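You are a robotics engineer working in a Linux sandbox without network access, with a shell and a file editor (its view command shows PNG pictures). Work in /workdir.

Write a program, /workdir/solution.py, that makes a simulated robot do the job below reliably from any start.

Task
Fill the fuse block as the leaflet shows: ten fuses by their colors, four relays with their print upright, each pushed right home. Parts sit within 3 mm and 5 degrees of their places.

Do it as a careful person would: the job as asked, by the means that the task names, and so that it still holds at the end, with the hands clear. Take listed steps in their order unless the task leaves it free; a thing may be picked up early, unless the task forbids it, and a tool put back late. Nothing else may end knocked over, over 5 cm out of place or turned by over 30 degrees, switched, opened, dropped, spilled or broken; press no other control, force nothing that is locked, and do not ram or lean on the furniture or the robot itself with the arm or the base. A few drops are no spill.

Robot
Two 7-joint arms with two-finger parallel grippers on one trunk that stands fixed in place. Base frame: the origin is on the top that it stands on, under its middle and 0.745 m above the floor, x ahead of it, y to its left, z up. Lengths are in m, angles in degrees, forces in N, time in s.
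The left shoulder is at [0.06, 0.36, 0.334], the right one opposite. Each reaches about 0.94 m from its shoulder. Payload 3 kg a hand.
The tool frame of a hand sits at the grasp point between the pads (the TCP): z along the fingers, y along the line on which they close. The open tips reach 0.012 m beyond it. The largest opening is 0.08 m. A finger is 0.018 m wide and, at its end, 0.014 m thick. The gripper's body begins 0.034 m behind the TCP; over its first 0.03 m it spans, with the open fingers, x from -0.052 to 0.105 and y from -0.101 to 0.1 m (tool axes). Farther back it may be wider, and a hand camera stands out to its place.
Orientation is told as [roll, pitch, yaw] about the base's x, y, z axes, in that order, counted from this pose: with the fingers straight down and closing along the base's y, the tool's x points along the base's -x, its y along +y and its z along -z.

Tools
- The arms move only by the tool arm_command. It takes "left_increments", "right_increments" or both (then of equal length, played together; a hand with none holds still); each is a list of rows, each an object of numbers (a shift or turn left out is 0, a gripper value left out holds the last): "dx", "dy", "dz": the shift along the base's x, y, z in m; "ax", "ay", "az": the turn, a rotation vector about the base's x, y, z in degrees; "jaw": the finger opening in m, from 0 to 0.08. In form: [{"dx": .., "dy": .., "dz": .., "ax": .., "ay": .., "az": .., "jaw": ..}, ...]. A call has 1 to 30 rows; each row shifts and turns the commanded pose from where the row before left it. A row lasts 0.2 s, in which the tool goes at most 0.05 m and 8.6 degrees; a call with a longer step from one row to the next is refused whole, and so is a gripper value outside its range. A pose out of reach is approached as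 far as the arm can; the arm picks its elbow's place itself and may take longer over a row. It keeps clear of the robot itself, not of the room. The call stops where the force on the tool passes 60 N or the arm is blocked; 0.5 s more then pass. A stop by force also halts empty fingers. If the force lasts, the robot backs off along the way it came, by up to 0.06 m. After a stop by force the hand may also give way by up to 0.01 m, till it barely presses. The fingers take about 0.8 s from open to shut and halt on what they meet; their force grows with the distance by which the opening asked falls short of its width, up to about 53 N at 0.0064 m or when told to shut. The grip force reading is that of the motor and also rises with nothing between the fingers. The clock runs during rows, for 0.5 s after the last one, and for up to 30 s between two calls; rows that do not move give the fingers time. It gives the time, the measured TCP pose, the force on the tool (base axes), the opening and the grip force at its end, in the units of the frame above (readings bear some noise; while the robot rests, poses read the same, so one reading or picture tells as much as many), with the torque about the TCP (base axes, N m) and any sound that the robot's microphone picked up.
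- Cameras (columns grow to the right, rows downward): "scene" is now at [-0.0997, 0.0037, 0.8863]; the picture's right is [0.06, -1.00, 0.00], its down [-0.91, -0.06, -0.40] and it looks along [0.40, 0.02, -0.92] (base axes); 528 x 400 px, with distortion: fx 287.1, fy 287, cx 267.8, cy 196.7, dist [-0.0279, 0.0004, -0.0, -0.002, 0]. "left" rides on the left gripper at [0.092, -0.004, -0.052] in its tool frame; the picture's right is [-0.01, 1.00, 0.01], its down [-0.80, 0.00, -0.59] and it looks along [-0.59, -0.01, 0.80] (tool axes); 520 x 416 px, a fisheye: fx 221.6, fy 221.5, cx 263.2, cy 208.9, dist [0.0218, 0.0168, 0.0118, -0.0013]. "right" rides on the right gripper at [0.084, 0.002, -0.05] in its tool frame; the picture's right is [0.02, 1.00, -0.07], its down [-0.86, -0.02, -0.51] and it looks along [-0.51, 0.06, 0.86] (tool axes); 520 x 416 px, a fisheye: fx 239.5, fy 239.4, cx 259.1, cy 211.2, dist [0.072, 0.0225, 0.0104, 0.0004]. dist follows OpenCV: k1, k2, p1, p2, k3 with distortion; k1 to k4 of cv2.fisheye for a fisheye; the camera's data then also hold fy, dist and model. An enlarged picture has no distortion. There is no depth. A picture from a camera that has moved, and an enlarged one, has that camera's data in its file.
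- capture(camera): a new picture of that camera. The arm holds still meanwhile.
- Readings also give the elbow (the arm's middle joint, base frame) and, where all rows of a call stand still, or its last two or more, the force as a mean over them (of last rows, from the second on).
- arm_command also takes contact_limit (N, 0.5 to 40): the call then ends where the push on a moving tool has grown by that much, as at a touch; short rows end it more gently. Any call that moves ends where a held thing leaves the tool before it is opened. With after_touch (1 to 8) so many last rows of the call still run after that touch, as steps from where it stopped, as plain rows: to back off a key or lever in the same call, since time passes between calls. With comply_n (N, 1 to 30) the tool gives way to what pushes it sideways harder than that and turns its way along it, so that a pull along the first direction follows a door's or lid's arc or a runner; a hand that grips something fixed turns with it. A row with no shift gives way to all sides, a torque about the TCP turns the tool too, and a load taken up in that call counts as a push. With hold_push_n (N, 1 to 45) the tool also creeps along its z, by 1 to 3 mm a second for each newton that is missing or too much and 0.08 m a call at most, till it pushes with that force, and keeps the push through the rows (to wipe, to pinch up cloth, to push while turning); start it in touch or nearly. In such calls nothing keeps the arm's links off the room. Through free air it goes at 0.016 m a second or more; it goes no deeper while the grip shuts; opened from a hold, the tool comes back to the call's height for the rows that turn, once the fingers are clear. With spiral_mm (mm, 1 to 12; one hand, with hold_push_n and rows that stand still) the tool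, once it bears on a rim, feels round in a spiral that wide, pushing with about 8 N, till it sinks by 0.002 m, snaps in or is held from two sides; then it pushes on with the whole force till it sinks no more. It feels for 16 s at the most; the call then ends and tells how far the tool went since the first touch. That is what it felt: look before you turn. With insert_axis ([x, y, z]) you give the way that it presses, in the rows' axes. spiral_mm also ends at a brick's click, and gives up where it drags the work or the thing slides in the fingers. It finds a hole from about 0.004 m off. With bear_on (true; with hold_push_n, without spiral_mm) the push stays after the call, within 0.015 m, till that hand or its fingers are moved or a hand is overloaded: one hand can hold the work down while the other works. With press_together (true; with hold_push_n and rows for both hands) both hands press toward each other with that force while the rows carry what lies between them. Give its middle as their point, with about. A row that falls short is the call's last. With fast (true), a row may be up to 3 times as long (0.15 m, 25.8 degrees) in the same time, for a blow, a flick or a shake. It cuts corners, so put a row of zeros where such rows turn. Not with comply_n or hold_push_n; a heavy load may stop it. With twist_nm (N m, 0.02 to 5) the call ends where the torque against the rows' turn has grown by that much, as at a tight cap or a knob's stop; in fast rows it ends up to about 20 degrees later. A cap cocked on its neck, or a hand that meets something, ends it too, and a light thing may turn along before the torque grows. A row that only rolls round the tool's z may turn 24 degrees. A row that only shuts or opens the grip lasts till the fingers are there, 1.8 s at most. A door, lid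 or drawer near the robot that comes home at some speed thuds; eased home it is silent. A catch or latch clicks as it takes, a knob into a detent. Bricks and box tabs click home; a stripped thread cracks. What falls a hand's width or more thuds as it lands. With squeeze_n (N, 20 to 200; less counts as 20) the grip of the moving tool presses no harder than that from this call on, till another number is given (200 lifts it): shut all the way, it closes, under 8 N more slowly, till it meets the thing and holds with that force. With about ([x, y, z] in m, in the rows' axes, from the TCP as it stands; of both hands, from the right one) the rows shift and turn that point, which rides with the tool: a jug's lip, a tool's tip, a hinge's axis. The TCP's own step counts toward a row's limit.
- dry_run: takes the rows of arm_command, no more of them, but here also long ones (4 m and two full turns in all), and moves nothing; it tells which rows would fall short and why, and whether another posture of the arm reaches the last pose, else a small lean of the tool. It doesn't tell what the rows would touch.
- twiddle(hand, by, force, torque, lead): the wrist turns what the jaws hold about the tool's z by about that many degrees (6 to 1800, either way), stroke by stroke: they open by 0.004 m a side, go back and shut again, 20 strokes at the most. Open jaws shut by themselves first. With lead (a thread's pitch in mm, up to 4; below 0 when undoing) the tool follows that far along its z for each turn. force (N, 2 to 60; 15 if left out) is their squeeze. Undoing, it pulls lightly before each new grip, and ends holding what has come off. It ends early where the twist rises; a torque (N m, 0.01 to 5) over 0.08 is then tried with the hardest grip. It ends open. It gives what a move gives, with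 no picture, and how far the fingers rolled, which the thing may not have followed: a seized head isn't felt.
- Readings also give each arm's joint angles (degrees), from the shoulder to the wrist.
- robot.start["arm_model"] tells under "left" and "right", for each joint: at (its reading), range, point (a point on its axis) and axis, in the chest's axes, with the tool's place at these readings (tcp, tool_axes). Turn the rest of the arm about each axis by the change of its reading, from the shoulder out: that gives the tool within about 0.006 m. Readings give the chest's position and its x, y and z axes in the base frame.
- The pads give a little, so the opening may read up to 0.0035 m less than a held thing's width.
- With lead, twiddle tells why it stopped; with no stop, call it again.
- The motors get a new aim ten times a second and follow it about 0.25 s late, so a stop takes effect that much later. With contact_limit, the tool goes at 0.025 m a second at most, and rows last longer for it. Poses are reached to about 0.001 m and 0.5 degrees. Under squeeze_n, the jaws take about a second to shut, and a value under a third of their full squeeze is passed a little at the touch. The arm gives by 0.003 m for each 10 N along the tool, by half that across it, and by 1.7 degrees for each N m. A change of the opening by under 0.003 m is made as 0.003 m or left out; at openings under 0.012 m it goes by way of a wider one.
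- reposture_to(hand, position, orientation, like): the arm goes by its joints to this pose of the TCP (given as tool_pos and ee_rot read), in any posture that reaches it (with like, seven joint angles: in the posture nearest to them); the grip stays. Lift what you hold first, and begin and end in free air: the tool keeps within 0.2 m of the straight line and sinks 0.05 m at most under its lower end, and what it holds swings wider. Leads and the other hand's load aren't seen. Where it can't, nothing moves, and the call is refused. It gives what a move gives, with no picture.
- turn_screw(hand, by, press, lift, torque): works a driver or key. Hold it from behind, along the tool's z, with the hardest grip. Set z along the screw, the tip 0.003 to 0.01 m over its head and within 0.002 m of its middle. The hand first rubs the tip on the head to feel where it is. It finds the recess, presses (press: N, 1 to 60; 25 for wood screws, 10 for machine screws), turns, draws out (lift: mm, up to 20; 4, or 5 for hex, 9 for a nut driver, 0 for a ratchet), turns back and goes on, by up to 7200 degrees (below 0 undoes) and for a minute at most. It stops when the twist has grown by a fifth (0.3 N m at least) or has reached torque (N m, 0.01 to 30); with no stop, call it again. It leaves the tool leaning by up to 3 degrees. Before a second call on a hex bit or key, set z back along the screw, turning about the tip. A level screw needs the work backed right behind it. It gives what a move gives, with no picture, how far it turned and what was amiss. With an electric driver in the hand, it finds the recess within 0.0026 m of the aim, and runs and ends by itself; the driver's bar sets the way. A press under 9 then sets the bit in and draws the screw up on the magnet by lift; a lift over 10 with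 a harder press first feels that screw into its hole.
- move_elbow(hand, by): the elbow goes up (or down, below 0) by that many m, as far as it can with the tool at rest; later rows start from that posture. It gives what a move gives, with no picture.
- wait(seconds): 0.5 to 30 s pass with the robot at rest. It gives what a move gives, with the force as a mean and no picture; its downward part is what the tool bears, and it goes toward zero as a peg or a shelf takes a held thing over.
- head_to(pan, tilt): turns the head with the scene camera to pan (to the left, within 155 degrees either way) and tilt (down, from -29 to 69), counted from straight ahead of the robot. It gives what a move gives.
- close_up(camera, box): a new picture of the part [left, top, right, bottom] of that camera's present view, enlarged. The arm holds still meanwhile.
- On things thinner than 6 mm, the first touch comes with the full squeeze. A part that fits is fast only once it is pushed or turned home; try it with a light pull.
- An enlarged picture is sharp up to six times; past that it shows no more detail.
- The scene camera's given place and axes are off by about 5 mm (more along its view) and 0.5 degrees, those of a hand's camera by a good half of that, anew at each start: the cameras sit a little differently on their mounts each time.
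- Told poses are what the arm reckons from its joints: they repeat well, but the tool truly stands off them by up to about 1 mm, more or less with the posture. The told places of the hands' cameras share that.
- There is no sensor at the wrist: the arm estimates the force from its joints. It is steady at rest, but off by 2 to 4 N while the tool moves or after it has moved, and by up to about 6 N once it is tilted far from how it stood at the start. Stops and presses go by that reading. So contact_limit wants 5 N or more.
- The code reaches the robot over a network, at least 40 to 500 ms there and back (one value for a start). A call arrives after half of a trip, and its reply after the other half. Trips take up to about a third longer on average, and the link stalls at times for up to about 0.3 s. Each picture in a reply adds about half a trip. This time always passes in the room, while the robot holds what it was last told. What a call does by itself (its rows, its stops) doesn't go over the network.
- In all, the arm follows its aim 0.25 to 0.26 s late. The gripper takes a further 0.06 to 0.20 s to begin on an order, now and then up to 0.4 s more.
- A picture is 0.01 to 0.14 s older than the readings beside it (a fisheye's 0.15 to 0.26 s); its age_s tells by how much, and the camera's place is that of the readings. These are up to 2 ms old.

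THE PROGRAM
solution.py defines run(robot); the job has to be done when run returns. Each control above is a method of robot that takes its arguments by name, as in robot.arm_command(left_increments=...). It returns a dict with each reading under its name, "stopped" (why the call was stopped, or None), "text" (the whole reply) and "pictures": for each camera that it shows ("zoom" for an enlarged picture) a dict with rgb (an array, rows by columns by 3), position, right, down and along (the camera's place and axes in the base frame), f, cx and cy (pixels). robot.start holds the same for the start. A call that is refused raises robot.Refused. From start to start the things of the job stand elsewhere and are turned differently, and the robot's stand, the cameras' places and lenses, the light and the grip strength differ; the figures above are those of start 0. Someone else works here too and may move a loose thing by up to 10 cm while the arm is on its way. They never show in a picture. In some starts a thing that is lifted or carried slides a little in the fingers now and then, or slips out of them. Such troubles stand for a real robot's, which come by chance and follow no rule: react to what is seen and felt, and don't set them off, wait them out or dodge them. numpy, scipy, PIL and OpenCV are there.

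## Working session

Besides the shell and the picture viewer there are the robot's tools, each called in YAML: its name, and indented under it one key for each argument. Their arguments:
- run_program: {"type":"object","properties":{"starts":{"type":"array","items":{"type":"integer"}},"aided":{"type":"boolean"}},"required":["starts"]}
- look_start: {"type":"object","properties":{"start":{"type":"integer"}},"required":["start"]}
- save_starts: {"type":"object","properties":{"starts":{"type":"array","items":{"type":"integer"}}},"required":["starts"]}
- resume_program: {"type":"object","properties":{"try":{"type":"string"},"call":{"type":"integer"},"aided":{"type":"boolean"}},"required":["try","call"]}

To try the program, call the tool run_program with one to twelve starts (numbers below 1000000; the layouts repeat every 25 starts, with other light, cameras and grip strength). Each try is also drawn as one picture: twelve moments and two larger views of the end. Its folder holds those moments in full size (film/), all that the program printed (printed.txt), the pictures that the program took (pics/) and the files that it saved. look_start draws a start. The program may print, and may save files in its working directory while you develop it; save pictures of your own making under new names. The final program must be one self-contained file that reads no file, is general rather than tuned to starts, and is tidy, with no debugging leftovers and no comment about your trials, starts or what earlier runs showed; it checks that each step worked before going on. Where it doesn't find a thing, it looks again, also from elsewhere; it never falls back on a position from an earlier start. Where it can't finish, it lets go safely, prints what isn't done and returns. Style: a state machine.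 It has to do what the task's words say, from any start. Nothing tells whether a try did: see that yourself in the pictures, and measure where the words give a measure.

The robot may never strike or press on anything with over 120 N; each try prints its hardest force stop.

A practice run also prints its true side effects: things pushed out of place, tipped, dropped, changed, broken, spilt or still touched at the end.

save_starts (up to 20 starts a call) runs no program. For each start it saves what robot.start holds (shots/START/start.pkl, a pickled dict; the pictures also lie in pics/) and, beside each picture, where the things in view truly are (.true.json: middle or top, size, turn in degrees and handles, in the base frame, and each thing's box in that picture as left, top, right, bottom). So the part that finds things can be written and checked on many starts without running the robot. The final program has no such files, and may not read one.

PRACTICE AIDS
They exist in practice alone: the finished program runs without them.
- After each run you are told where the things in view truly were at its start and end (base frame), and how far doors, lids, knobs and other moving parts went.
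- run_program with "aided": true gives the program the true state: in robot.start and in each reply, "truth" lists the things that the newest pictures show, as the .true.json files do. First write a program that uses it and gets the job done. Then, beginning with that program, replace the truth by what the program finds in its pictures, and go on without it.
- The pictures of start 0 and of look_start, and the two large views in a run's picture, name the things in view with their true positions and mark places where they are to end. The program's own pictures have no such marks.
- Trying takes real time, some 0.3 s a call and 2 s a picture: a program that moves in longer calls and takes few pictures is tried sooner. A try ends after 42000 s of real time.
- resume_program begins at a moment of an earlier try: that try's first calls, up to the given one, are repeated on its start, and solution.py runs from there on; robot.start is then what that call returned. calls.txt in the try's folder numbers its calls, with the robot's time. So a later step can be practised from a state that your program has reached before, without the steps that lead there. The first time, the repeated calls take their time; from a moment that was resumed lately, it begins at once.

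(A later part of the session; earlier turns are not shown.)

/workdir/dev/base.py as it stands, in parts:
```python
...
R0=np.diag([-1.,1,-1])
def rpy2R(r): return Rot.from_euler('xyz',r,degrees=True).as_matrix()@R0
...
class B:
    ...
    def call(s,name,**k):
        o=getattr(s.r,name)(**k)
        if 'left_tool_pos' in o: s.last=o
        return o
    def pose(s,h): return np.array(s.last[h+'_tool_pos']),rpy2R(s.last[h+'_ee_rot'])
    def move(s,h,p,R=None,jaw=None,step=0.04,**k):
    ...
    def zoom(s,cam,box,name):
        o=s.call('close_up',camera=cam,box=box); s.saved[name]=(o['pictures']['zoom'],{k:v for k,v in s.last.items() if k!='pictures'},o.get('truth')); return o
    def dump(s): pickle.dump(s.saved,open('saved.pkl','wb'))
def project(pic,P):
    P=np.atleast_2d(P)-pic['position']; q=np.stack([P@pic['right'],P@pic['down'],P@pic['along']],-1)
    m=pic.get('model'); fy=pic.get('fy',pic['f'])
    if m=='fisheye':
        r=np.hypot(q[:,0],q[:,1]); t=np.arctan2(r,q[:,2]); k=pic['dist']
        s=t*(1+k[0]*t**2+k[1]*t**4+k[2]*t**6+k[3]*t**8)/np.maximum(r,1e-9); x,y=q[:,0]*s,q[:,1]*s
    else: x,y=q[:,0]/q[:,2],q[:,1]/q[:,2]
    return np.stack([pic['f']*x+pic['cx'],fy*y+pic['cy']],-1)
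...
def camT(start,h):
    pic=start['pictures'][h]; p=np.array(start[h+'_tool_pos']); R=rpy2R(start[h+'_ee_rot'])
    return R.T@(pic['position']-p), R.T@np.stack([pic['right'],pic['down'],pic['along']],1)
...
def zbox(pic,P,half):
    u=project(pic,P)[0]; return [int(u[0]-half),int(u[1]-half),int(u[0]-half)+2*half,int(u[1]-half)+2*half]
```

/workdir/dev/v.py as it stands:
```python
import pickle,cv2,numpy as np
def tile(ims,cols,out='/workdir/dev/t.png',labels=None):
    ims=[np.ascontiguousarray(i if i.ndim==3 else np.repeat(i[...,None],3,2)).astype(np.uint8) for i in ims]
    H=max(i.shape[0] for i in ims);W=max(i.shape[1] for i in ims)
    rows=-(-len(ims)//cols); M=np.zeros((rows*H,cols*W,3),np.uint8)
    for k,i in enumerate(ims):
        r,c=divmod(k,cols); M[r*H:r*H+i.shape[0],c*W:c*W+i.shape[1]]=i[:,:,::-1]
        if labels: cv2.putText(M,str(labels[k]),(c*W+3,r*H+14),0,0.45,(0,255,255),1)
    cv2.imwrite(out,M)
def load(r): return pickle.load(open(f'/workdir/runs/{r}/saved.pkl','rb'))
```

View /workdir/dev/t.png

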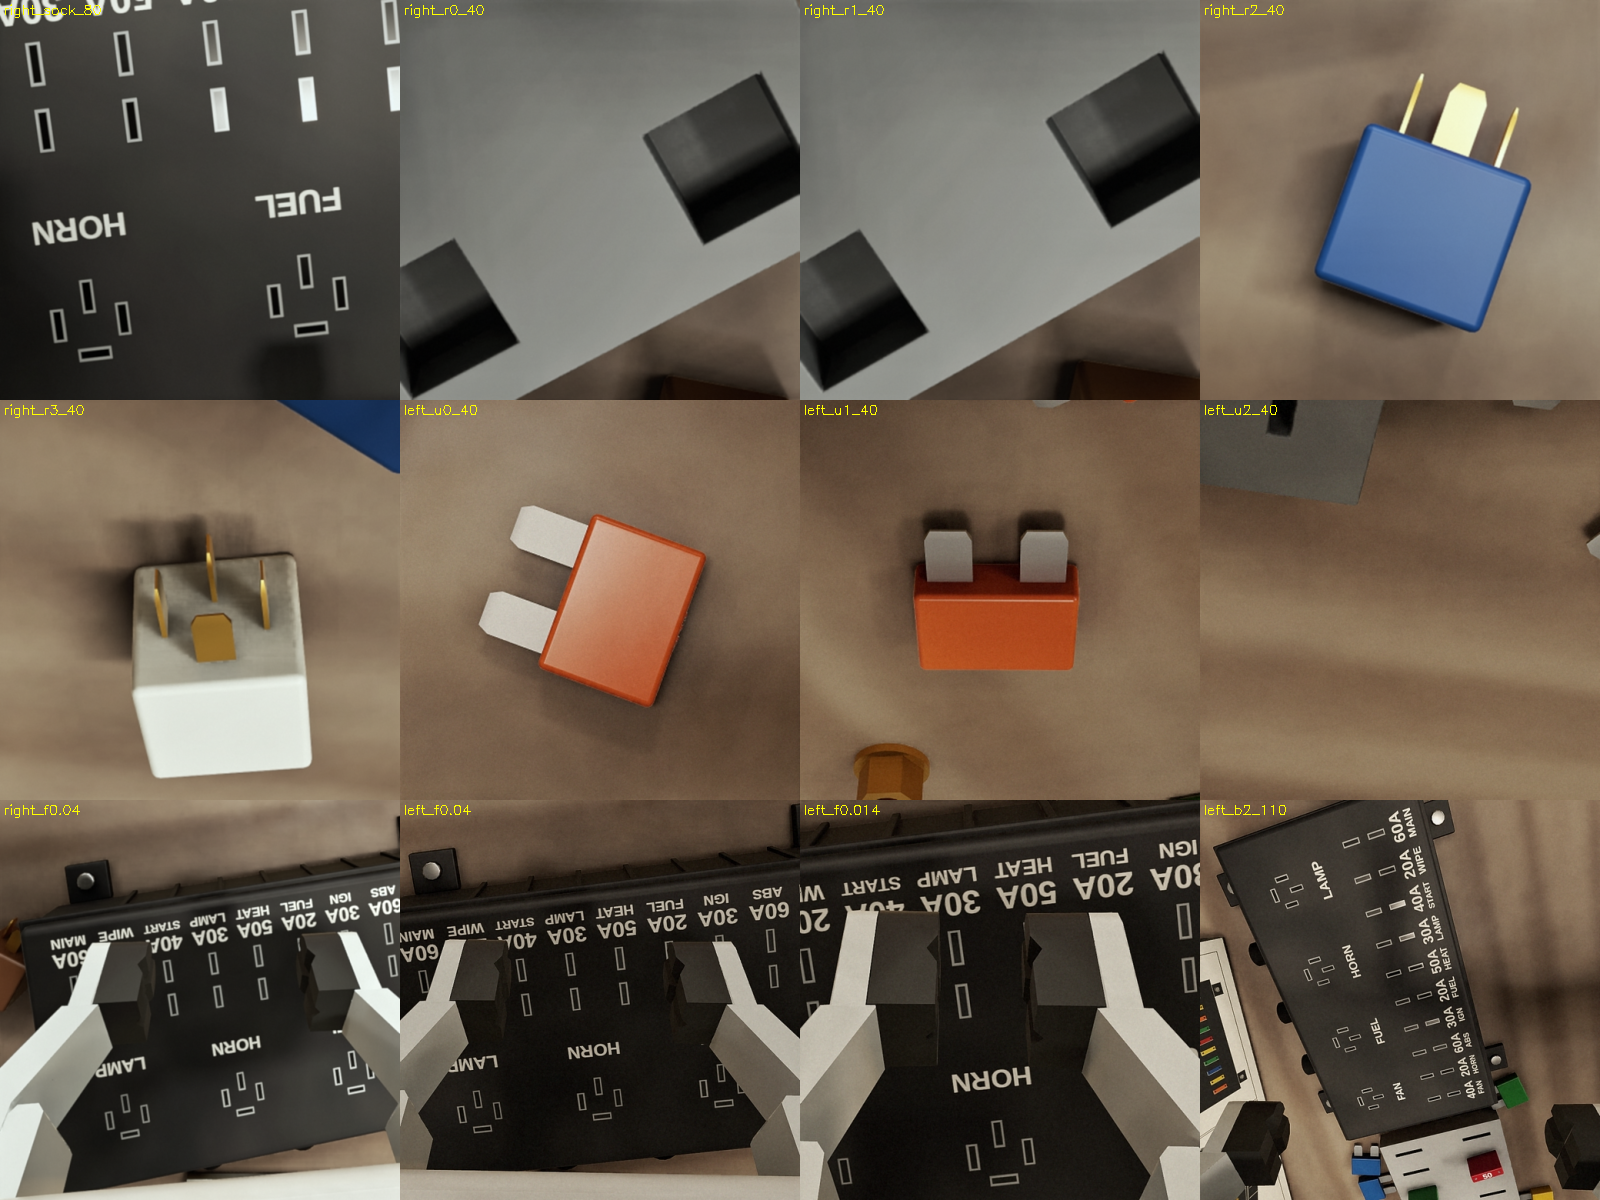

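```bash
cd /workdir/dev; cat ../runs/006_start0/printed.txt | head; cat > g.py <<'E'
from v import *; from base import *
from scipy.optimize import least_squares
d=load('006_start0')
for k in ['right_r0_40','right_r1_40','left_u2_40']:
    h=k.split('_')[0]; print([l for l in d[k][1]['text'].split('\n') if (h in l and ('pos' in l or 'rot' in l or 'joint' in l)) or not l.startswith(('left_','right_','chest','head','time'))])
def rect(pic,o,ex,ey,nx,ny,res):
    X,Y=np.meshgrid(np.arange(nx)*res,np.arange(ny)*res)
    P=o+X.reshape(-1,1)*ex+Y.reshape(-1,1)*ey
    u=project(pic,P).astype(np.float32).reshape(ny,nx,2)
    return cv2.remap(pic['rgb'],u[...,0],u[...,1],cv2.INTER_CUBIC)
a=np.radians(6.5); ex=np.array([np.sin(a),-np.cos(a),0]); ey=np.array([-np.cos(a),-np.sin(a),0])
c=np.array([0.29,-0.06,0.03])
tile([rect(d[k][0],c-ex*0.14-ey*0.09,ex,ey,700,450,0.0004) for k in ['left_b0_110','left_b2_110','left_b3_110','right_b0_110']],2)
E
python3 g.py
```

```text
['right_tool_pos: [0.2916, -0.2751, 0.1427]', 'right_ee_rot: [-2.3, 13.1, 71.4]', 'right_joint angles: [71.2, -42.6, -58.9, 173.9, -58.3, 58.8, -5.0]']
['right_tool_pos: [0.2926, -0.2739, 0.1417]', 'right_ee_rot: [-2.6, 12.5, 69.3]', 'right_joint angles: [72.2, -43.5, -60.7, 173.7, -59.5, 59.2, -2.4]']
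['left_tool_pos: [0.2952, 0.2222, 0.1071]', 'left_ee_rot: [2.3, -11.8, 19.4]', 'left_joint angles: [-20.7, -66.6, 95.8, 173.8, 88.9, 54.6, 7.9]']
```

View /workdir/dev/t.png

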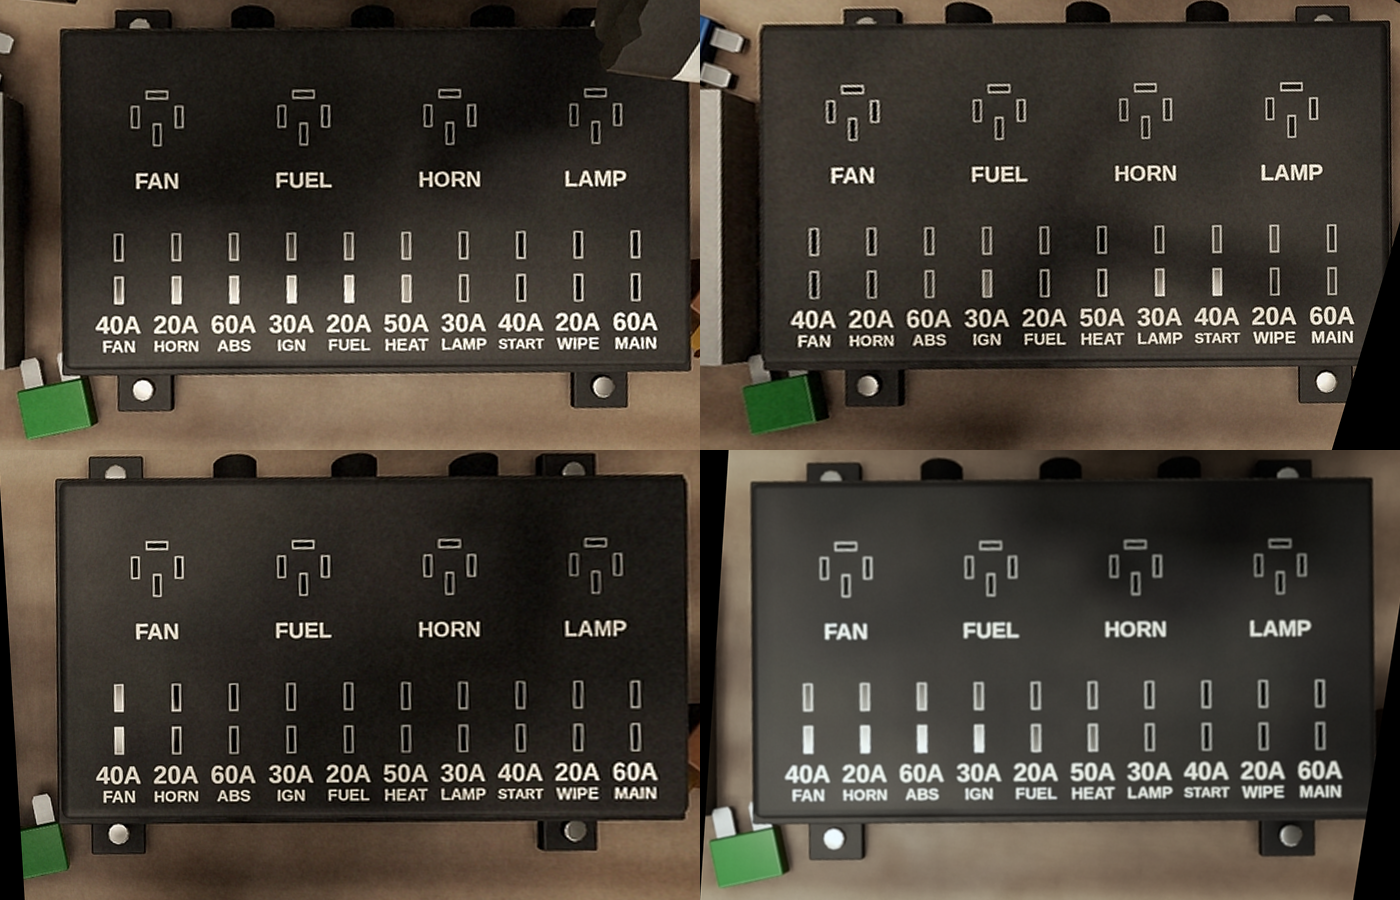

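```bash
cd /workdir/dev; cat > ba.py <<'E'
from v import *; from base import *
from scipy.optimize import least_squares
import sys
d=load('006_start0')
def rect(pic,o,ex,ey,nx,ny,res):
    X,Y=np.meshgrid(np.arange(nx)*res,np.arange(ny)*res)
    P=o+X.reshape(-1,1)*ex+Y.reshape(-1,1)*ey
    u=project(pic,P).astype(np.float32).reshape(ny,nx,2)
    return cv2.remap(pic['rgb'].astype(np.float32).mean(2),u[...,0],u[...,1],cv2.INTER_CUBIC)
# block frame: a along row (to the right), b away from robot ; origin: middle of fuse row
S=[]
for i in range(10):
    for s in(-1,1): S.append(((i-4.5)*23,s*8.5,3.4,10.6))
for i in range(4):
    a=(i-1.5)*58.5
    S+=[(a-8.8,60.6,3.2,8.6),(a+8.8,60.6,3.2,8.6),(a,69.4,8.6,3.2),(a,53.6,3.2,8.6)]
S=np.array(S)/1000
a=np.radians(6.9); ex=np.array([np.sin(a),-np.cos(a),0]); ey=np.array([np.cos(a),np.sin(a),0])
c=np.array([0.29,-0.06,0.03]); o=c+ex*(377-350)*.0004-ey*(267-225)*.0004
res=0.0002
def templ(w,h):
    n=36; X,Y=np.meshgrid(np.arange(-n,n+1)*res,np.arange(-n,n+1)*res)
    D=np.maximum(abs(X)-w/2,abs(Y)-h/2); return np.exp(-(D/0.0005)**2).astype(np.float32)
obs=[]
for k in d:
    if '_b' not in k and 'sock' not in k: continue
    pic,st,_=d[k]; h=k.split('_')[0]; p=np.array(st[h+'_tool_pos']); R=rpy2R(st[h+'_ee_rot'])
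    L=[]
    for j,(x,y,w,hh) in enumerate(S):
        q=o+ex*x+ey*y; u=project(pic,q)[0]
        if u.min()<30 or u.max()>490: continue
        n=60; im=rect(pic,q-(ex+ey)*n*res,ex,ey,2*n+1,2*n+1,res)
        m=cv2.matchTemplate(im,templ(w,hh),cv2.TM_CCOEFF_NORMED); _,v,_,(i0,j0)=cv2.minMaxLoc(m[1:-1,1:-1]); i0+=1;j0+=1
        if v<0.75: continue
        sx=(m[j0,i0-1]-m[j0,i0+1])/2/(m[j0,i0-1]-2*m[j0,i0]+m[j0,i0+1]); sy=(m[j0-1,i0]-m[j0+1,i0])/2/(m[j0-1,i0]-2*m[j0,i0]+m[j0+1,i0])
        L.append((j,project(pic,q+ex*(i0+sx-24)*res+ey*(j0+sy-24)*res)[0]))
    print(k,len(L), np.round(R.T@(pic['position']-p)*1000,2)); obs.append((h,pic,R,np.array([l[0] for l in L]),np.array([l[1] for l in L])))
def f(x,free=False):
    e1=np.array([np.sin(x[3]),-np.cos(x[3]),0]); e2=np.array([np.cos(x[3]),np.sin(x[3]),0]); r=[]
    fp,fs,rp,ry,rx,r1,r2=x[16:23]; M=[((i-4.5)*fp,s*fs) for i in range(10) for s in(-1,1)]
    for i in range(4): a=(i-1.5)*rp; M+=[(a-rx,ry),(a+rx,ry),(a,ry+r1),(a,ry-r2)]
    M=np.array(M)/1000; P=x[:3]+M[:,:1]*e1+M[:,1:]*e2
    for h,pic,R,js,uv in obs:
        e=x[4:10] if h=='left' else x[10:16]; q=dict(pic); q['position']=pic['position']+R@e[:3]/1000
        dR=Rot.from_rotvec(R@e[3:],degrees=True).as_matrix()
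        for n in('right','down','along'): q[n]=dR@pic[n]
        r.append((project(q,P[js])-uv)*np.linalg.norm(P[js]-q['position'],axis=1)[:,None]/pic['f']*1000)
    return r if free else np.concatenate(r).ravel()
x0=np.r_[o,a,np.zeros(12),23,8.5,58.5,60.6,8.8,8.8,7]
r=least_squares(f,x0,loss='soft_l1',f_scale=0.3,x_scale='jac'); np.set_printoptions(precision=4,suppress=True)
print(r.x[:3],np.degrees(r.x[3]));print(r.x[4:10]);print(r.x[10:16]);print(r.x[16:])
for e in f(r.x,True): print(e.mean(0),e.std(0))
E
python3 ba.py
```

```text
right_b0_110 6 [ 84.26   2.21 -49.73]
right_b1_110 20 [ 84.58   1.94 -49.55]
right_b2_110 31 [ 84.61   1.92 -49.54]
right_b3_110 32 [ 84.5    2.03 -49.65]
right_sock_80 0 [ 84.28   2.03 -49.62]
left_b0_110 31 [ 92.07  -5.43 -53.24]
left_b1_110 36 [ 92.09  -5.01 -52.83]
left_b2_110 35 [ 92.13  -5.33 -52.84]
left_b3_110 34 [ 92.43  -5.03 -52.97]Traceback (most recent call last):
  File "/workdir/dev/ba.py", line 50, in <module>
    r=least_squares(f,x0,loss='soft_l1',f_scale=0.3,x_scale='jac'); np.set_printoptions(precision=4,suppress=True)
    return func(*args, **kwargs)
    vector_fun = VectorFunction(
        fun_wrapped,
    ...<6 lines>...
        workers=workers
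    )
    self._update_fun()
    ~~~~~~~~~~~~~~~~^^
    self.f = self.fun_wrapped(xp_copy(self.x))
             ~~~~~~~~~~~~~~~~^^^^^^^^^^^^^^^^^
    return np.atleast_1d(self.fun(x))
                         ~~~~~~~~^^^
    return self.f(x, *self.args, **self.kwargs)
           ~~~~~~^^^^^^^^^^^^^^^^^^^^^^^^^^^^^^
  File "/workdir/dev/ba.py", line 47, in f
    r.append((project(q,P[js])-uv)*np.linalg.norm(P[js]-q['position'],axis=1)[:,None]/pic['f']*1000)
                        ~^^^^
IndexError: arrays used as indices must be of integer (or boolean) type
```

```bash
cd /workdir/dev; sed -i 's/if v<0.75: continue/if v<0.65: continue/; s/; obs.append((h,pic/\n    if len(L)>5: obs.append((h,pic/; s/n=60; im=rect/n=76; im=rect/; s/sx-24/sx-40/; s/sy-24/sy-40/' ba.py; python3 ba.py
```

```text
right_b0_110 32 [ 84.26   2.21 -49.73]
right_b1_110 35 [ 84.58   1.94 -49.55]
right_b2_110 32 [ 84.61   1.92 -49.54]
right_b3_110 34 [ 84.5    2.03 -49.65]
right_sock_80 15 [ 84.28   2.03 -49.62]
left_b0_110 33 [ 92.07  -5.43 -53.24]
left_b1_110 36 [ 92.09  -5.01 -52.83]
left_b2_110 36 [ 92.13  -5.33 -52.84]
left_b3_110 35 [ 92.43  -5.03 -52.97]
[ 0.2755 -0.0711  0.0358] 6.99739777770933
[-3.1541  2.1011  3.5717  0.2813 -0.13    0.0353]
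[-1.6649 -3.8988  1.8059  0.0476 -0.1769 -0.1361]
[22.0603  8.221  56.177  58.0006  8.4202  8.5924  6.4363]
[ 1.1687 -0.6926] [3.0284 2.7651]
[-0.0237  0.1769] [0.0503 0.0974]
[0.8226 0.7573] [3.1451 2.053 ]
[ 0.3621 -0.1969] [0.1238 0.0514]
[ 2.138  -0.3324] [3.8272 3.4436]
[0.0183 0.031 ] [0.0387 0.0933]
[ 0.0072 -0.1335] [0.0863 0.0797]
[0.1775 0.2708] [0.5311 1.8869]
[-0.2998  0.1503] [0.1023 0.0621]
```

```bash
cd /workdir
cat dev/base.py > solution.py; cat >> solution.py <<'E'
def extra(o): return [l for l in o['text'].split('\n') if not l.startswith(('left','right','chest','head','time'))]
def run(robot):
    b=B(robot); S=robot.start; h='left'
    b.move('right',[0.4,-0.45,0.4],R0)
    R=rpy2R([0,0,97])
    b.move(h,[0.299,0.153,0.25],R,jaw=0.045)
    b.move(h,[0.299,0.153,0.06],R); b.move(h,[0.299,0.153,0.033],R); o=b.move(h,[0.299,0.153,0.033],R)
    print(o['text'])
    o=b.call('arm_command',left_increments=[{'jaw':0.0},{},{}]); print(o['left_opening'],o['left_finger_force'],o['left_ft_force'],extra(o))
    o=b.move(h,[0.299,0.153,0.1],R,step=0.01); print(o['left_opening'],o['left_finger_force'],o['left_ft_force'],extra(o))
    a=np.radians(7); ex=np.array([np.sin(a),-np.cos(a),0]); ey=np.array([np.cos(a),np.sin(a),0]); O=np.array([0.2755,-0.0711,0.0358])
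    q=O+ex*(-1.5*0.02206)+[0,0,0.032]
    def z(name):
        p,Rr=b.pose(h); t,C=camT(S,h); pic=dict(S['pictures'][h]); pic['position']=p+Rr@t
        pic['right'],pic['down'],pic['along']=(Rr@C).T
        return b.zoom(h,zbox(pic,p+Rr@[0,0,0.022],60),name)
    for off in (4,3,2,1.2,0.6,0):
        p=q+ex*off/1000
        b.move(h,p+[0,0,0.004],R); b.move(h,p+[0,0,0.004],R)
        if off in(4,0): z('hover%g'%off)
        print('off',off); f0=np.array(b.last['left_ft_force'])
        for k in range(22):
            o=b.call('arm_command',left_increments=[{'dz':-0.0015}])
            f=np.array(o['left_ft_force'])-f0; dd=(b.pose(h)[0]-q)*1000
            print('  cmd %.1f'%(4-1.5*(k+1)),np.round([dd@ex,dd@ey,dd[2]],1),np.round(f,1),o['left_ee_rot'],extra(o))
            if f[2]>(12 if dd[2]>-3 else 40): break
        if dd[2]<-6: break
    o=z('in'); print([t for t in o['truth'] if t['centre'][2]>0.03 and 'fuse' in t['name']])
    o=b.call('arm_command',left_increments=[{'dz':0.008}]); print(o['left_ft_force'])
    o=b.call('arm_command',left_increments=[{'jaw':0.04},{},{}])
    b.move(h,q+[0,0,0.03],R)
    o=z('after'); print([t for t in o['truth'] if t['centre'][2]>0.03 and 'fuse' in t['name']])
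    o=b.call('dry_run',left_increments=[{'dz':0.1},{'dx':-0.27,'dy':0.03}]); print(o)
    o=b.call('dry_run',left_increments=[{'dz':0.1},{'dx':-0.15,'dy':-0.28}]); print(o['text'])
    o=b.call('dry_run',left_increments=[{'dz':0.1},{'az':170}]); print(o['text'])
    o=b.call('dry_run',left_increments=[{'dz':0.1}]); print(o['text'])
    b.dump()
E
sed -i "s/; print(o)$/; o.pop('truth',0); print(o)/" solution.py
```

```text
(no output)
```

run_program:
  starts: [0]
  aided: true

```text
start 0: the program ran to its end; ended at 36 s after 41 calls; force stops 0; side effects: none; picture: runs/007_start0/film.png
truly, at the start (base frame, m): maxi fuse middle [0.182, 0.205, 0.0], turned 93.0 degrees; maxi fuse middle [0.22, 0.262, 0.0], turned 90.0 degrees; maxi fuse middle [0.142, 0.126, 0.0], turned -161.0 degrees; maxi fuse middle [0.299, 0.153, 0.018], turned 7.0 degrees; maxi fuse middle [0.205, 0.061, 0.0], turned -72.0 degrees; maxi fuse middle [0.283, 0.233, 0.0], turned -81.0 degrees; maxi fuse middle [0.319, 0.286, 0.0], turned 160.0 degrees; maxi fuse middle [0.236, 0.12, 0.018], turned -168.0 degrees; maxi fuse middle [0.347, 0.155, 0.0], turned 96.0 degrees; maxi fuse middle [0.351, 0.116, 0.0], turned 168.0 degrees; cube relay middle [0.274, -0.216, 0.009], turned 150.0 degrees; cube relay middle [0.27, -0.334, 0.021], turned 81.0 degrees; cube relay middle [0.463, -0.249, 0.009], turned -156.0 degrees; cube relay middle [0.385, -0.251, 0.009], turned 160.0 degrees; leaflet middle [0.535, 0.082, 0.132], turned -95.0 degrees; outlet nut middle [0.364, 0.338, 0.001], turned -105.0 degrees
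truly, at the end (base frame, m): maxi fuse middle [0.182, 0.205, 0.0], turned 93.0 degrees; maxi fuse middle [0.22, 0.262, 0.0], turned 90.0 degrees; maxi fuse middle [0.299, 0.152, 0.018], turned 7.0 degrees; maxi fuse middle [0.205, 0.061, 0.0], turned -72.0 degrees; maxi fuse middle [0.283, 0.233, 0.0], turned -81.0 degrees; maxi fuse middle [0.319, 0.286, 0.0], turned 160.0 degrees; maxi fuse middle [0.236, 0.12, 0.018], turned -168.0 degrees; maxi fuse middle [0.347, 0.155, 0.0], turned 96.0 degrees; maxi fuse middle [0.351, 0.116, 0.0], turned 168.0 degrees; cube relay middle [0.274, -0.216, 0.009], turned 150.0 degrees; cube relay middle [0.27, -0.334, 0.021], turned 81.0 degrees; cube relay middle [0.463, -0.249, 0.009], turned -156.0 degrees; cube relay middle [0.385, -0.251, 0.009], turned 160.0 degrees; fuse holder middle [0.266, 0.149, 0.004], turned -83.0 degrees; relay holder middle [0.294, -0.302, 0.004], turned -79.0 degrees; leaflet middle [0.535, 0.082, 0.132], turned -95.0 degrees
.3]
0.0284 53.0 [0.0, -1.9, 1.9] []
STOP stopped in row 4 (left hand): the held thing left the tool; the commanded pose is now the measured one
0.0 38.5 [1.9, 0.6, 1.0] ['stopped in row 4 (left hand): the held thing left the tool; the commanded pose is now the measured one']
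off 4
  cmd 2.5 [4. 1. 3.] [-0.5 -0.7  0.5] [0.0, 0.0, 97.0] []
  cmd 1.0 [4.3 0.7 1.3] [-1.4 -0.1 -0.7] [0.0, 0.0, 97.0] []
  cmd -0.5 [ 4.1  0.5 -0.3] [-1.2 -0.2 -0.6] [0.0, 0.0, 96.9] []
  cmd -2.0 [ 4.1  0.4 -2.1] [-0.5 -0.1 -0.2] [0.0, 0.0, 96.9] []
  cmd -3.5 [ 4.   0.5 -3.1] [-1.1 -1.  -0.2] [0.0, 0.0, 96.9] []
  cmd -5.0 [ 4.4  0.8 -5.2] [-0.2 -2.8 -2. ] [0.0, 0.0, 96.9] []
  cmd -6.5 [ 4.1  0.8 -6.4] [ 0.1 -2.8 -1.1] [0.0, 0.0, 97.0] []
  cmd -8.0 [ 4.2  0.6 -8. ] [ 0.  -2.5  0.5] [0.0, 0.0, 97.0] []
  cmd -9.5 [ 4.4  0.5 -9.5] [-0.1 -3.1  0.7] [0.0, 0.0, 96.9] []
  cmd -11.0 [  4.4   0.7 -10.6] [ 0.2 -1.9  0.4] [0.0, 0.0, 96.9] []
  cmd -12.5 [  4.4   0.4 -12.2] [-0.9 -1.8 -0.6] [0.0, 0.0, 96.9] []
  cmd -14.0 [  4.6   0.4 -13.8] [-1.  -2.1 -0.7] [0.0, 0.0, 96.9] []
  cmd -15.5 [  4.3   0.6 -14.8] [-0.9 -1.1 -1.5] [0.0, 0.0, 96.9] []
  cmd -17.0 [  4.5   0.8 -16.7] [-1.2 -0.9 -0.9] [0.0, 0.0, 97.0] []
  cmd -18.5 [  4.2   0.9 -17.8] [-1.3 -1.2 -1. ] [0.0, 0.0, 97.0] []
  cmd -20.0 [  4.4   0.5 -19.7] [-0.1 -2.  -0.4] [0.0, 0.0, 96.9] []
  cmd -21.5 [  4.4   0.5 -19.7] [-0.4 -1.2  2.6] [0.0, 0.0, 96.9] []
  cmd -23.0 [  4.4   0.5 -19.7] [-1.7  0.1  8.7] [0.0, 0.0, 96.9] []
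  cmd -24.5 [  4.4   0.5 -19.7] [-2.6  0.8 11.9] [0.0, 0.0, 96.9] []
  cmd -26.0 [  4.4   0.5 -19.7] [-4.   2.1 18.1] [0.0, 0.0, 96.9] []
  cmd -27.5 [  4.4   0.5 -19.7] [-4.2  2.9 20.9] [0.0, 0.0, 96.9] []
  cmd -29.0 [  4.4   0.6 -19.7] [-5.6  3.9 27.4] [0.0, 0.0, 96.9] []
[]
[0.5, -0.4, 4.9]
[]
{'stopped': None, 'text': "left hand would fall short: row 2 (row 2: the arm would meet the robot's body; short by 0.238 m and 0.0 degrees; no clear posture reaches the last pose from here)", 'left hand would fall short': "row 2 (row 2: the arm would meet the robot's body; short by 0.238 m and 0.0 degrees; no clear posture reaches the last pose from here)", 'pictures': {}}
left hand would fall short: row 2 (row 2: the arm would meet the robot's body; short by 0.295 m and 0.0 degrees; no clear posture reaches the last pose from here)
left hand would fall short: row 2 (row 2: the arm would meet the robot's body; short by 0.0 m and 167.0 degrees; another posture of the arm reaches the last pose)
every row is in reach
```

```bash
cd /workdir/dev; grep -v "^right_\|^chest" ../runs/007_start0/printed.txt | cut -c1-900 | head -n -3; python3 -c "
from v import *
d=load('007_start0'); ks=list(d)
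tile([cv2.resize(d[k][0]['rgb'],(390,390),interpolation=cv2.INTER_AREA) for k in ks],4,labels=ks)
"
```

```text
time_s: 10.1
left_tool_pos: [0.2991, 0.1528, 0.0324]
left_ee_rot: [0.0, 0.0, 97.0]
left_ft_force: [0.2, -1.7, 1.9]
left_wrist_torque: [0.17, 0.21, 0.08]
left_opening: 0.0449
left_finger_force: 0.0
left_joint angles: [-69.5, -25.5, 129.7, 159.5, 80.1, 19.7, 80.6]
left_elbow: [0.0551, 0.1659, 0.597]
left joints allow a turn about the tool's z of: [300.0, -40.0]
head pan, tilt: [3.5, 66.3]
0.0284 53.0 [0.0, -1.9, 1.9] []
STOP stopped in row 4 (left hand): the held thing left the tool; the commanded pose is now the measured one
0.0 38.5 [1.9, 0.6, 1.0] ['stopped in row 4 (left hand): the held thing left the tool; the commanded pose is now the measured one']
off 4
  cmd 2.5 [4. 1. 3.] [-0.5 -0.7  0.5] [0.0, 0.0, 97.0] []
  cmd 1.0 [4.3 0.7 1.3] [-1.4 -0.1 -0.7] [0.0, 0.0, 97.0] []
  cmd -0.5 [ 4.1  0.5 -0.3] [-1.2 -0.2 -0.6] [0.0, 0.0, 96.9] []
  cmd -2.0 [ 4.1  0.4 -2.1] [-0.5 -0.1 -0.2] [0.0, 0.0, 96.9] []
  cmd -3.5 [ 4.   0.5 -3.1] [-1.1 -1.  -0.2] [0.0, 0.0, 96.9] []
  cmd -5.0 [ 4.4  0.8 -5.2] [-0.2 -2.8 -2. ] [0.0, 0.0, 96.9] []
  cmd -6.5 [ 4.1  0.8 -6.4] [ 0.1 -2.8 -1.1] [0.0, 0.0, 97.0] []
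  cmd -8.0 [ 4.2  0.6 -8. ] [ 0.  -2.5  0.5] [0.0, 0.0, 97.0] []
  cmd -9.5 [ 4.4  0.5 -9.5] [-0.1 -3.1  0.7] [0.0, 0.0, 96.9] []
  cmd -11.0 [  4.4   0.7 -10.6] [ 0.2 -1.9  0.4] [0.0, 0.0, 96.9] []
  cmd -12.5 [  4.4   0.4 -12.2] [-0.9 -1.8 -0.6] [0.0, 0.0, 96.9] []
  cmd -14.0 [  4.6   0.4 -13.8] [-1.  -2.1 -0.7] [0.0, 0.0, 96.9] []
  cmd -15.5 [  4.3   0.6 -14.8] [-0.9 -1.1 -1.5] [0.0, 0.0, 96.9] []
  cmd -17.0 [  4.5   0.8 -16.7] [-1.2 -0.9 -0.9] [0.0, 0.0, 97.0] []
  cmd -18.5 [  4.2   0.9 -17.8] [-1.3 -1.2 -1. ] [0.0, 0.0, 97.0] []
  cmd -20.0 [  4.4   0.5 -19.7] [-0.1 -2.  -0.4] [0.0, 0.0, 96.9] []
  cmd -21.5 [  4.4   0.5 -19.7] [-0.4 -1.2  2.6] [0.0, 0.0, 96.9] []
  cmd -23.0 [  4.4   0.5 -19.7] [-1.7  0.1  8.7] [0.0, 0.0, 96.9] []
  cmd -24.5 [  4.4   0.5 -19.7] [-2.6  0.8 11.9] [0.0, 0.0, 96.9] []
  cmd -26.0 [  4.4   0.5 -19.7] [-4.   2.1 18.1] [0.0, 0.0, 96.9] []
  cmd -27.5 [  4.4   0.5 -19.7] [-4.2  2.9 20.9] [0.0, 0.0, 96.9] []
  cmd -29.0 [  4.4   0.6 -19.7] [-5.6  3.9 27.4] [0.0, 0.0, 96.9] []
[]
[0.5, -0.4, 4.9]
[]
{'stopped': None, 'text': "left hand would fall short: row 2 (row 2: the arm would meet the robot's body; short by 0.238 m and 0.0 degrees; no clear posture reaches the last pose from here)", 'left hand would fall short': "row 2 (row 2: the arm would meet the robot's body; short by 0.238 m and 0.0 degrees; no clear posture reaches the last pose from here)", 'pictures': {}}
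```

View /workdir/dev/t.png

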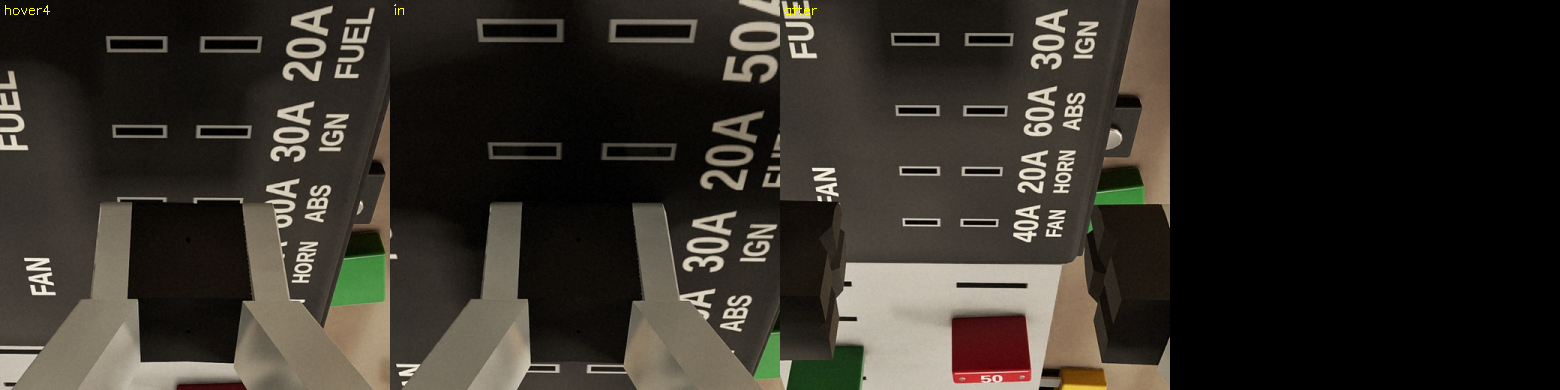

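```bash
cd /workdir; python3 - <<'E'
s=open('solution.py').read()
a=s.index("    R=rpy2R([0,0,97])"); e=s.index("    a=np.radians(7)")
s=s[:a]+'''    R=rpy2R([0,0,-83])
    b.move(h,[0.299,0.153,0.25],R,jaw=0.045)
    for k in range(3):
        b.move(h,[0.299,0.153,0.06],R,jaw=0.045); b.call('wait',seconds=1); b.move(h,[0.299,0.153,0.033],R); o=b.move(h,[0.299,0.153,0.033],R)
        o=b.call('arm_command',left_increments=[{'jaw':0.0},{},{}]); print(o['left_opening'],o['left_finger_force'],o['left_ft_force'],o['left_joint angles'],extra(o))
        o=b.move(h,[0.299,0.153,0.1],R,step=0.01); print(o['left_tool_pos'],o['left_opening'],o['left_finger_force'],o['left_ft_force'],extra(o))
        if not o['stopped']: break
    else: return
'''+s[e:]
s=s[:s.index("    o=b.call('dry_run'")]+"    b.dump()\n"
s=s.replace("o['left_ee_rot'],extra(o))","extra(o) or '')")
open('solution.py','w').write(s)
E
```

```text
(no output)
```

run_program:
  starts: [0]
  aided: true

```text
start 0: the program ran to its end; ended at 69 s after 81 calls; force stops 0; side effects: none; picture: runs/008_start0/film.png
truly, at the start (base frame, m): maxi fuse middle [0.182, 0.205, 0.0], turned 93.0 degrees; maxi fuse middle [0.22, 0.262, 0.0], turned 90.0 degrees; maxi fuse middle [0.142, 0.126, 0.0], turned -161.0 degrees; maxi fuse middle [0.299, 0.153, 0.018], turned 7.0 degrees; maxi fuse middle [0.205, 0.061, 0.0], turned -72.0 degrees; maxi fuse middle [0.283, 0.233, 0.0], turned -81.0 degrees; maxi fuse middle [0.319, 0.286, 0.0], turned 160.0 degrees; maxi fuse middle [0.236, 0.12, 0.018], turned -168.0 degrees; maxi fuse middle [0.347, 0.155, 0.0], turned 96.0 degrees; maxi fuse middle [0.351, 0.116, 0.0], turned 168.0 degrees; cube relay middle [0.274, -0.216, 0.009],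 turned 150.0 degrees; cube relay middle [0.27, -0.334, 0.021], turned 81.0 degrees; cube relay middle [0.463, -0.249, 0.009], turned -156.0 degrees; cube relay middle [0.385, -0.251, 0.009], turned 160.0 degrees; leaflet middle [0.535, 0.082, 0.132], turned -95.0 degrees; outlet nut middle [0.364, 0.338, 0.001], turned -105.0 degrees
truly, at the end (base frame, m): maxi fuse middle [0.182, 0.205, 0.0], turned 93.0 degrees; maxi fuse middle [0.22, 0.262, 0.0], turned 90.0 degrees; maxi fuse middle [0.142, 0.126, 0.0], turned -161.0 degrees; maxi fuse middle [0.271, -0.039, 0.04], turned 7.0 degrees; maxi fuse middle [0.205, 0.061, 0.0], turned -72.0 degrees; maxi fuse middle [0.283, 0.233, 0.0], turned -81.0 degrees; maxi fuse middle [0.319, 0.286, 0.0], turned 160.0 degrees; maxi fuse middle [0.236, 0.12, 0.018], turned -168.0 degrees; maxi fuse middle [0.347, 0.155, 0.0], turned 96.0 degrees; maxi fuse middle [0.351, 0.116, 0.0], turned 168.0 degrees; cube relay middle [0.274, -0.216, 0.009], turned 150.0 degrees; cube relay middle [0.27, -0.334, 0.021], turned 81.0 degrees; cube relay middle [0.463, -0.249, 0.009], turned -156.0 degrees; cube relay middle [0.385, -0.251, 0.009], turned 160.0 degrees; fuse holder middle [0.266, 0.149, 0.004], turned -83.0 degrees; relay holder middle [0.294, -0.302, 0.004], turned -79.0 degrees
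4  1. ] 
  cmd 1.0 [ 3.3 -0.3  1.7] [ 0.9 -2.7  0.8] 
  cmd -0.5 [ 3.4  0.  -0.4] [ 0.7 -1.8  0. ] 
  cmd -2.0 [ 3.4  0.  -0.6] [ 1.4 -0.5  2.4] 
  cmd -3.5 [ 3.5  0.  -0.6] [0.8 0.7 7.4] 
  cmd -5.0 [ 3.7  0.1 -0.6] [-1.1  2.4 12.5] 
off 2
  cmd 2.5 [ 2.  -0.1  2.7] [ 0.1 -0.7 -0.9] 
  cmd 1.0 [ 1.9 -0.1  1.6] [ 0.4 -1.4  0.3] 
  cmd -0.5 [1.9 0.  0.1] [ 0.9 -1.  -0.2] 
  cmd -2.0 [ 2.2  0.1 -0.5] [ 0.9 -0.6  2.2] 
  cmd -3.5 [ 2.2 -0.2 -0.5] [2.7 0.4 4.5] 
  cmd -5.0 [ 2.4  0.  -0.6] [-0.2  3.2 11.9] 
  cmd -6.5 [ 2.5  0.1 -0.6] [-0.9  3.8 14.1] 
off 1.2
  cmd 2.5 [1.8 0.7 2.9] [ 1.1 -1.5  0.7] 
  cmd 1.0 [1.8 0.6 1.5] [ 1.4 -0.1  0.6] 
  cmd -0.5 [ 1.7 -0.2 -0.1] [ 1.8 -0.6  0.5] 
  cmd -2.0 [ 1.8 -0.1 -0.5] [ 1.9 -0.4  2.9] 
  cmd -3.5 [ 1.9  0.  -0.5] [1.3 1.  6.1] 
  cmd -5.0 [ 2.  -0.  -0.5] [ 0.3  2.7 11.3] 
  cmd -6.5 [ 2.2  0.2 -0.5] [-0.4  2.  13.2] 
off 0.6
  cmd 2.5 [0.9 0.  2.4] [ 0.  -0.7  0.8] 
  cmd 1.0 [1.1 0.1 1.4] [-0.7 -0.6  0.6] 
  cmd -0.5 [ 1.1  0.1 -0.1] [-1.1 -0.9  0.3] 
  cmd -2.0 [ 0.8 -0.1 -1.2] [-2.3  1.   4.2] 
  cmd -3.5 [ 0.7 -0.1 -1.2] [-2.3  1.7  6.4] 
  cmd -5.0 [ 0.7 -0.1 -1.2] [-4.2  4.4 14.9] 
off 0
  cmd 2.5 [ 0.2 -0.1  3. ] [-0.4 -1.1  0.5] 
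  cmd 1.0 [0.4 0.2 1.8] [-1.1 -0.6  0. ] 
  cmd -0.5 [0.5 0.1 0.1] [-0.6 -2.   1.3] 
  cmd -2.0 [ 0.2 -0.1 -0.9] [-0.7 -1.6  1.5] 
  cmd -3.5 [ 0.2  0.  -2.3] [-1.8 -0.1  2.5] 
  cmd -5.0 [ 0.3  0.1 -2.9] [-1.2  0.9  5. ] 
  cmd -6.5 [ 0.4  0.1 -3.2] [-1.8  1.9  7.3] 
  cmd -8.0 [ 0.4  0.2 -3.8] [-2.3  3.   9.8] 
  cmd -9.5 [ 0.6  0.4 -5.7] [-1.8  3.   9.2] 
  cmd -11.0 [ 0.5  0.3 -6.3] [-2.9  3.9 12.2] 
  cmd -12.5 [ 0.5  0.3 -6.8] [-3.7  4.7 12.8] 
  cmd -14.0 [ 0.4  0.3 -7. ] [-4.3  6.3 17.5] 
  cmd -15.5 [ 0.3  0.3 -7.7] [-4.7  7.  19.7] 
  cmd -17.0 [ 0.3  0.3 -7.7] [-5.3  8.4 23.4] 
  cmd -18.5 [ 0.5  0.2 -8.9] [-6.6  8.9 26. ] 
  cmd -20.0 [ 0.5  0.2 -9.2] [-6.5 10.  29. ] 
  cmd -21.5 [ 0.5  0.2 -9.2] [-6.9 10.9 32. ] 
  cmd -23.0 [ 0.5  0.2 -9.3] [-7.7 12.4 37.3] 
  cmd -24.5 [  0.6   0.3 -11.1] [-6.8 11.2 33.8] 
  cmd -26.0 [  0.4   0.4 -13.2] [-6.5 10.7 35.9] ['heard: snap']
  cmd -27.5 [  0.4   0.4 -13.2] [-6.8 11.1 38.3] 
  cmd -29.0 [  0.4   0.5 -13.2] [-7.9 13.  44.4] 
[{'name': 'maxi fuse', 'centre': [0.271, -0.039, 0.04], 'size': [0.029, 0.009, 0.034], 'yaw': 7.0, 'tilt': 1, 'foot_top_z': [0.023, 0.058]}]
[-2.4, 6.2, 22.8]
[{'name': 'maxi fuse', 'centre': [0.271, -0.039, 0.04], 'size': [0.029, 0.009, 0.034], 'yaw': 7.0, 'tilt': 0, 'foot_top_z': [0.023, 0.057]}]
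```

```bash
cd /workdir/dev; cut -c1-400 ../runs/008_start0/printed.txt; python3 -c "
from v import *
d=load('008_start0'); ks=list(d)
tile([cv2.resize(d[k][0]['rgb'],(390,390),interpolation=cv2.INTER_AREA) for k in ks],4,labels=ks)
"
```

```text
0.0284 53.1 [0.5, -0.8, 2.9] [36.3, 12.7, 0.8, 167.6, -13.0, 0.0, -32.8] []
[0.2977, 0.1532, 0.1002] 0.0284 52.6 [0.1, 1.0, 1.7] []
off 4
  cmd 2.5 [4.2 0.5 2.6] [0.3 0.4 0.3] 
  cmd 1.0 [4.4 0.5 1.6] [ 1.  -0.2  0. ] 
  cmd -0.5 [ 4.3  0.6 -0.1] [ 0.2 -1.3  0.3] 
  cmd -2.0 [ 4.6  0.6 -0.5] [ 0.8 -1.4  3.3] 
  cmd -3.5 [ 4.8  0.7 -0.5] [ 0.5 -0.7  5.9] 
  cmd -5.0 [ 4.9  0.7 -0.5] [-0.7  1.2 12.2] 
off 3
  cmd 2.5 [ 3.5 -0.2  2.7] [ 1.3 -2.4  1. ] 
  cmd 1.0 [ 3.3 -0.3  1.7] [ 0.9 -2.7  0.8] 
  cmd -0.5 [ 3.4  0.  -0.4] [ 0.7 -1.8  0. ] 
  cmd -2.0 [ 3.4  0.  -0.6] [ 1.4 -0.5  2.4] 
  cmd -3.5 [ 3.5  0.  -0.6] [0.8 0.7 7.4] 
  cmd -5.0 [ 3.7  0.1 -0.6] [-1.1  2.4 12.5] 
off 2
  cmd 2.5 [ 2.  -0.1  2.7] [ 0.1 -0.7 -0.9] 
  cmd 1.0 [ 1.9 -0.1  1.6] [ 0.4 -1.4  0.3] 
  cmd -0.5 [1.9 0.  0.1] [ 0.9 -1.  -0.2] 
  cmd -2.0 [ 2.2  0.1 -0.5] [ 0.9 -0.6  2.2] 
  cmd -3.5 [ 2.2 -0.2 -0.5] [2.7 0.4 4.5] 
  cmd -5.0 [ 2.4  0.  -0.6] [-0.2  3.2 11.9] 
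  cmd -6.5 [ 2.5  0.1 -0.6] [-0.9  3.8 14.1] 
off 1.2
  cmd 2.5 [1.8 0.7 2.9] [ 1.1 -1.5  0.7] 
  cmd 1.0 [1.8 0.6 1.5] [ 1.4 -0.1  0.6] 
  cmd -0.5 [ 1.7 -0.2 -0.1] [ 1.8 -0.6  0.5] 
  cmd -2.0 [ 1.8 -0.1 -0.5] [ 1.9 -0.4  2.9] 
  cmd -3.5 [ 1.9  0.  -0.5] [1.3 1.  6.1] 
  cmd -5.0 [ 2.  -0.  -0.5] [ 0.3  2.7 11.3] 
  cmd -6.5 [ 2.2  0.2 -0.5] [-0.4  2.  13.2] 
off 0.6
  cmd 2.5 [0.9 0.  2.4] [ 0.  -0.7  0.8] 
  cmd 1.0 [1.1 0.1 1.4] [-0.7 -0.6  0.6] 
  cmd -0.5 [ 1.1  0.1 -0.1] [-1.1 -0.9  0.3] 
  cmd -2.0 [ 0.8 -0.1 -1.2] [-2.3  1.   4.2] 
  cmd -3.5 [ 0.7 -0.1 -1.2] [-2.3  1.7  6.4] 
  cmd -5.0 [ 0.7 -0.1 -1.2] [-4.2  4.4 14.9] 
off 0
  cmd 2.5 [ 0.2 -0.1  3. ] [-0.4 -1.1  0.5] 
  cmd 1.0 [0.4 0.2 1.8] [-1.1 -0.6  0. ] 
  cmd -0.5 [0.5 0.1 0.1] [-0.6 -2.   1.3] 
  cmd -2.0 [ 0.2 -0.1 -0.9] [-0.7 -1.6  1.5] 
  cmd -3.5 [ 0.2  0.  -2.3] [-1.8 -0.1  2.5] 
  cmd -5.0 [ 0.3  0.1 -2.9] [-1.2  0.9  5. ] 
  cmd -6.5 [ 0.4  0.1 -3.2] [-1.8  1.9  7.3] 
  cmd -8.0 [ 0.4  0.2 -3.8] [-2.3  3.   9.8] 
  cmd -9.5 [ 0.6  0.4 -5.7] [-1.8  3.   9.2] 
  cmd -11.0 [ 0.5  0.3 -6.3] [-2.9  3.9 12.2] 
  cmd -12.5 [ 0.5  0.3 -6.8] [-3.7  4.7 12.8] 
  cmd -14.0 [ 0.4  0.3 -7. ] [-4.3  6.3 17.5] 
  cmd -15.5 [ 0.3  0.3 -7.7] [-4.7  7.  19.7] 
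  cmd -17.0 [ 0.3  0.3 -7.7] [-5.3  8.4 23.4] 
  cmd -18.5 [ 0.5  0.2 -8.9] [-6.6  8.9 26. ] 
  cmd -20.0 [ 0.5  0.2 -9.2] [-6.5 10.  29. ] 
  cmd -21.5 [ 0.5  0.2 -9.2] [-6.9 10.9 32. ] 
  cmd -23.0 [ 0.5  0.2 -9.3] [-7.7 12.4 37.3] 
  cmd -24.5 [  0.6   0.3 -11.1] [-6.8 11.2 33.8] 
  cmd -26.0 [  0.4   0.4 -13.2] [-6.5 10.7 35.9] ['heard: snap']
  cmd -27.5 [  0.4   0.4 -13.2] [-6.8 11.1 38.3] 
  cmd -29.0 [  0.4   0.5 -13.2] [-7.9 13.  44.4] 
[{'name': 'maxi fuse', 'centre': [0.271, -0.039, 0.04], 'size': [0.029, 0.009, 0.034], 'yaw': 7.0, 'tilt': 1, 'foot_top_z': [0.023, 0.058]}]
[-2.4, 6.2, 22.8]
[{'name': 'maxi fuse', 'centre': [0.271, -0.039, 0.04], 'size': [0.029, 0.009, 0.034], 'yaw': 7.0, 'tilt': 0, 'foot_top_z': [0.023, 0.057]}]
```

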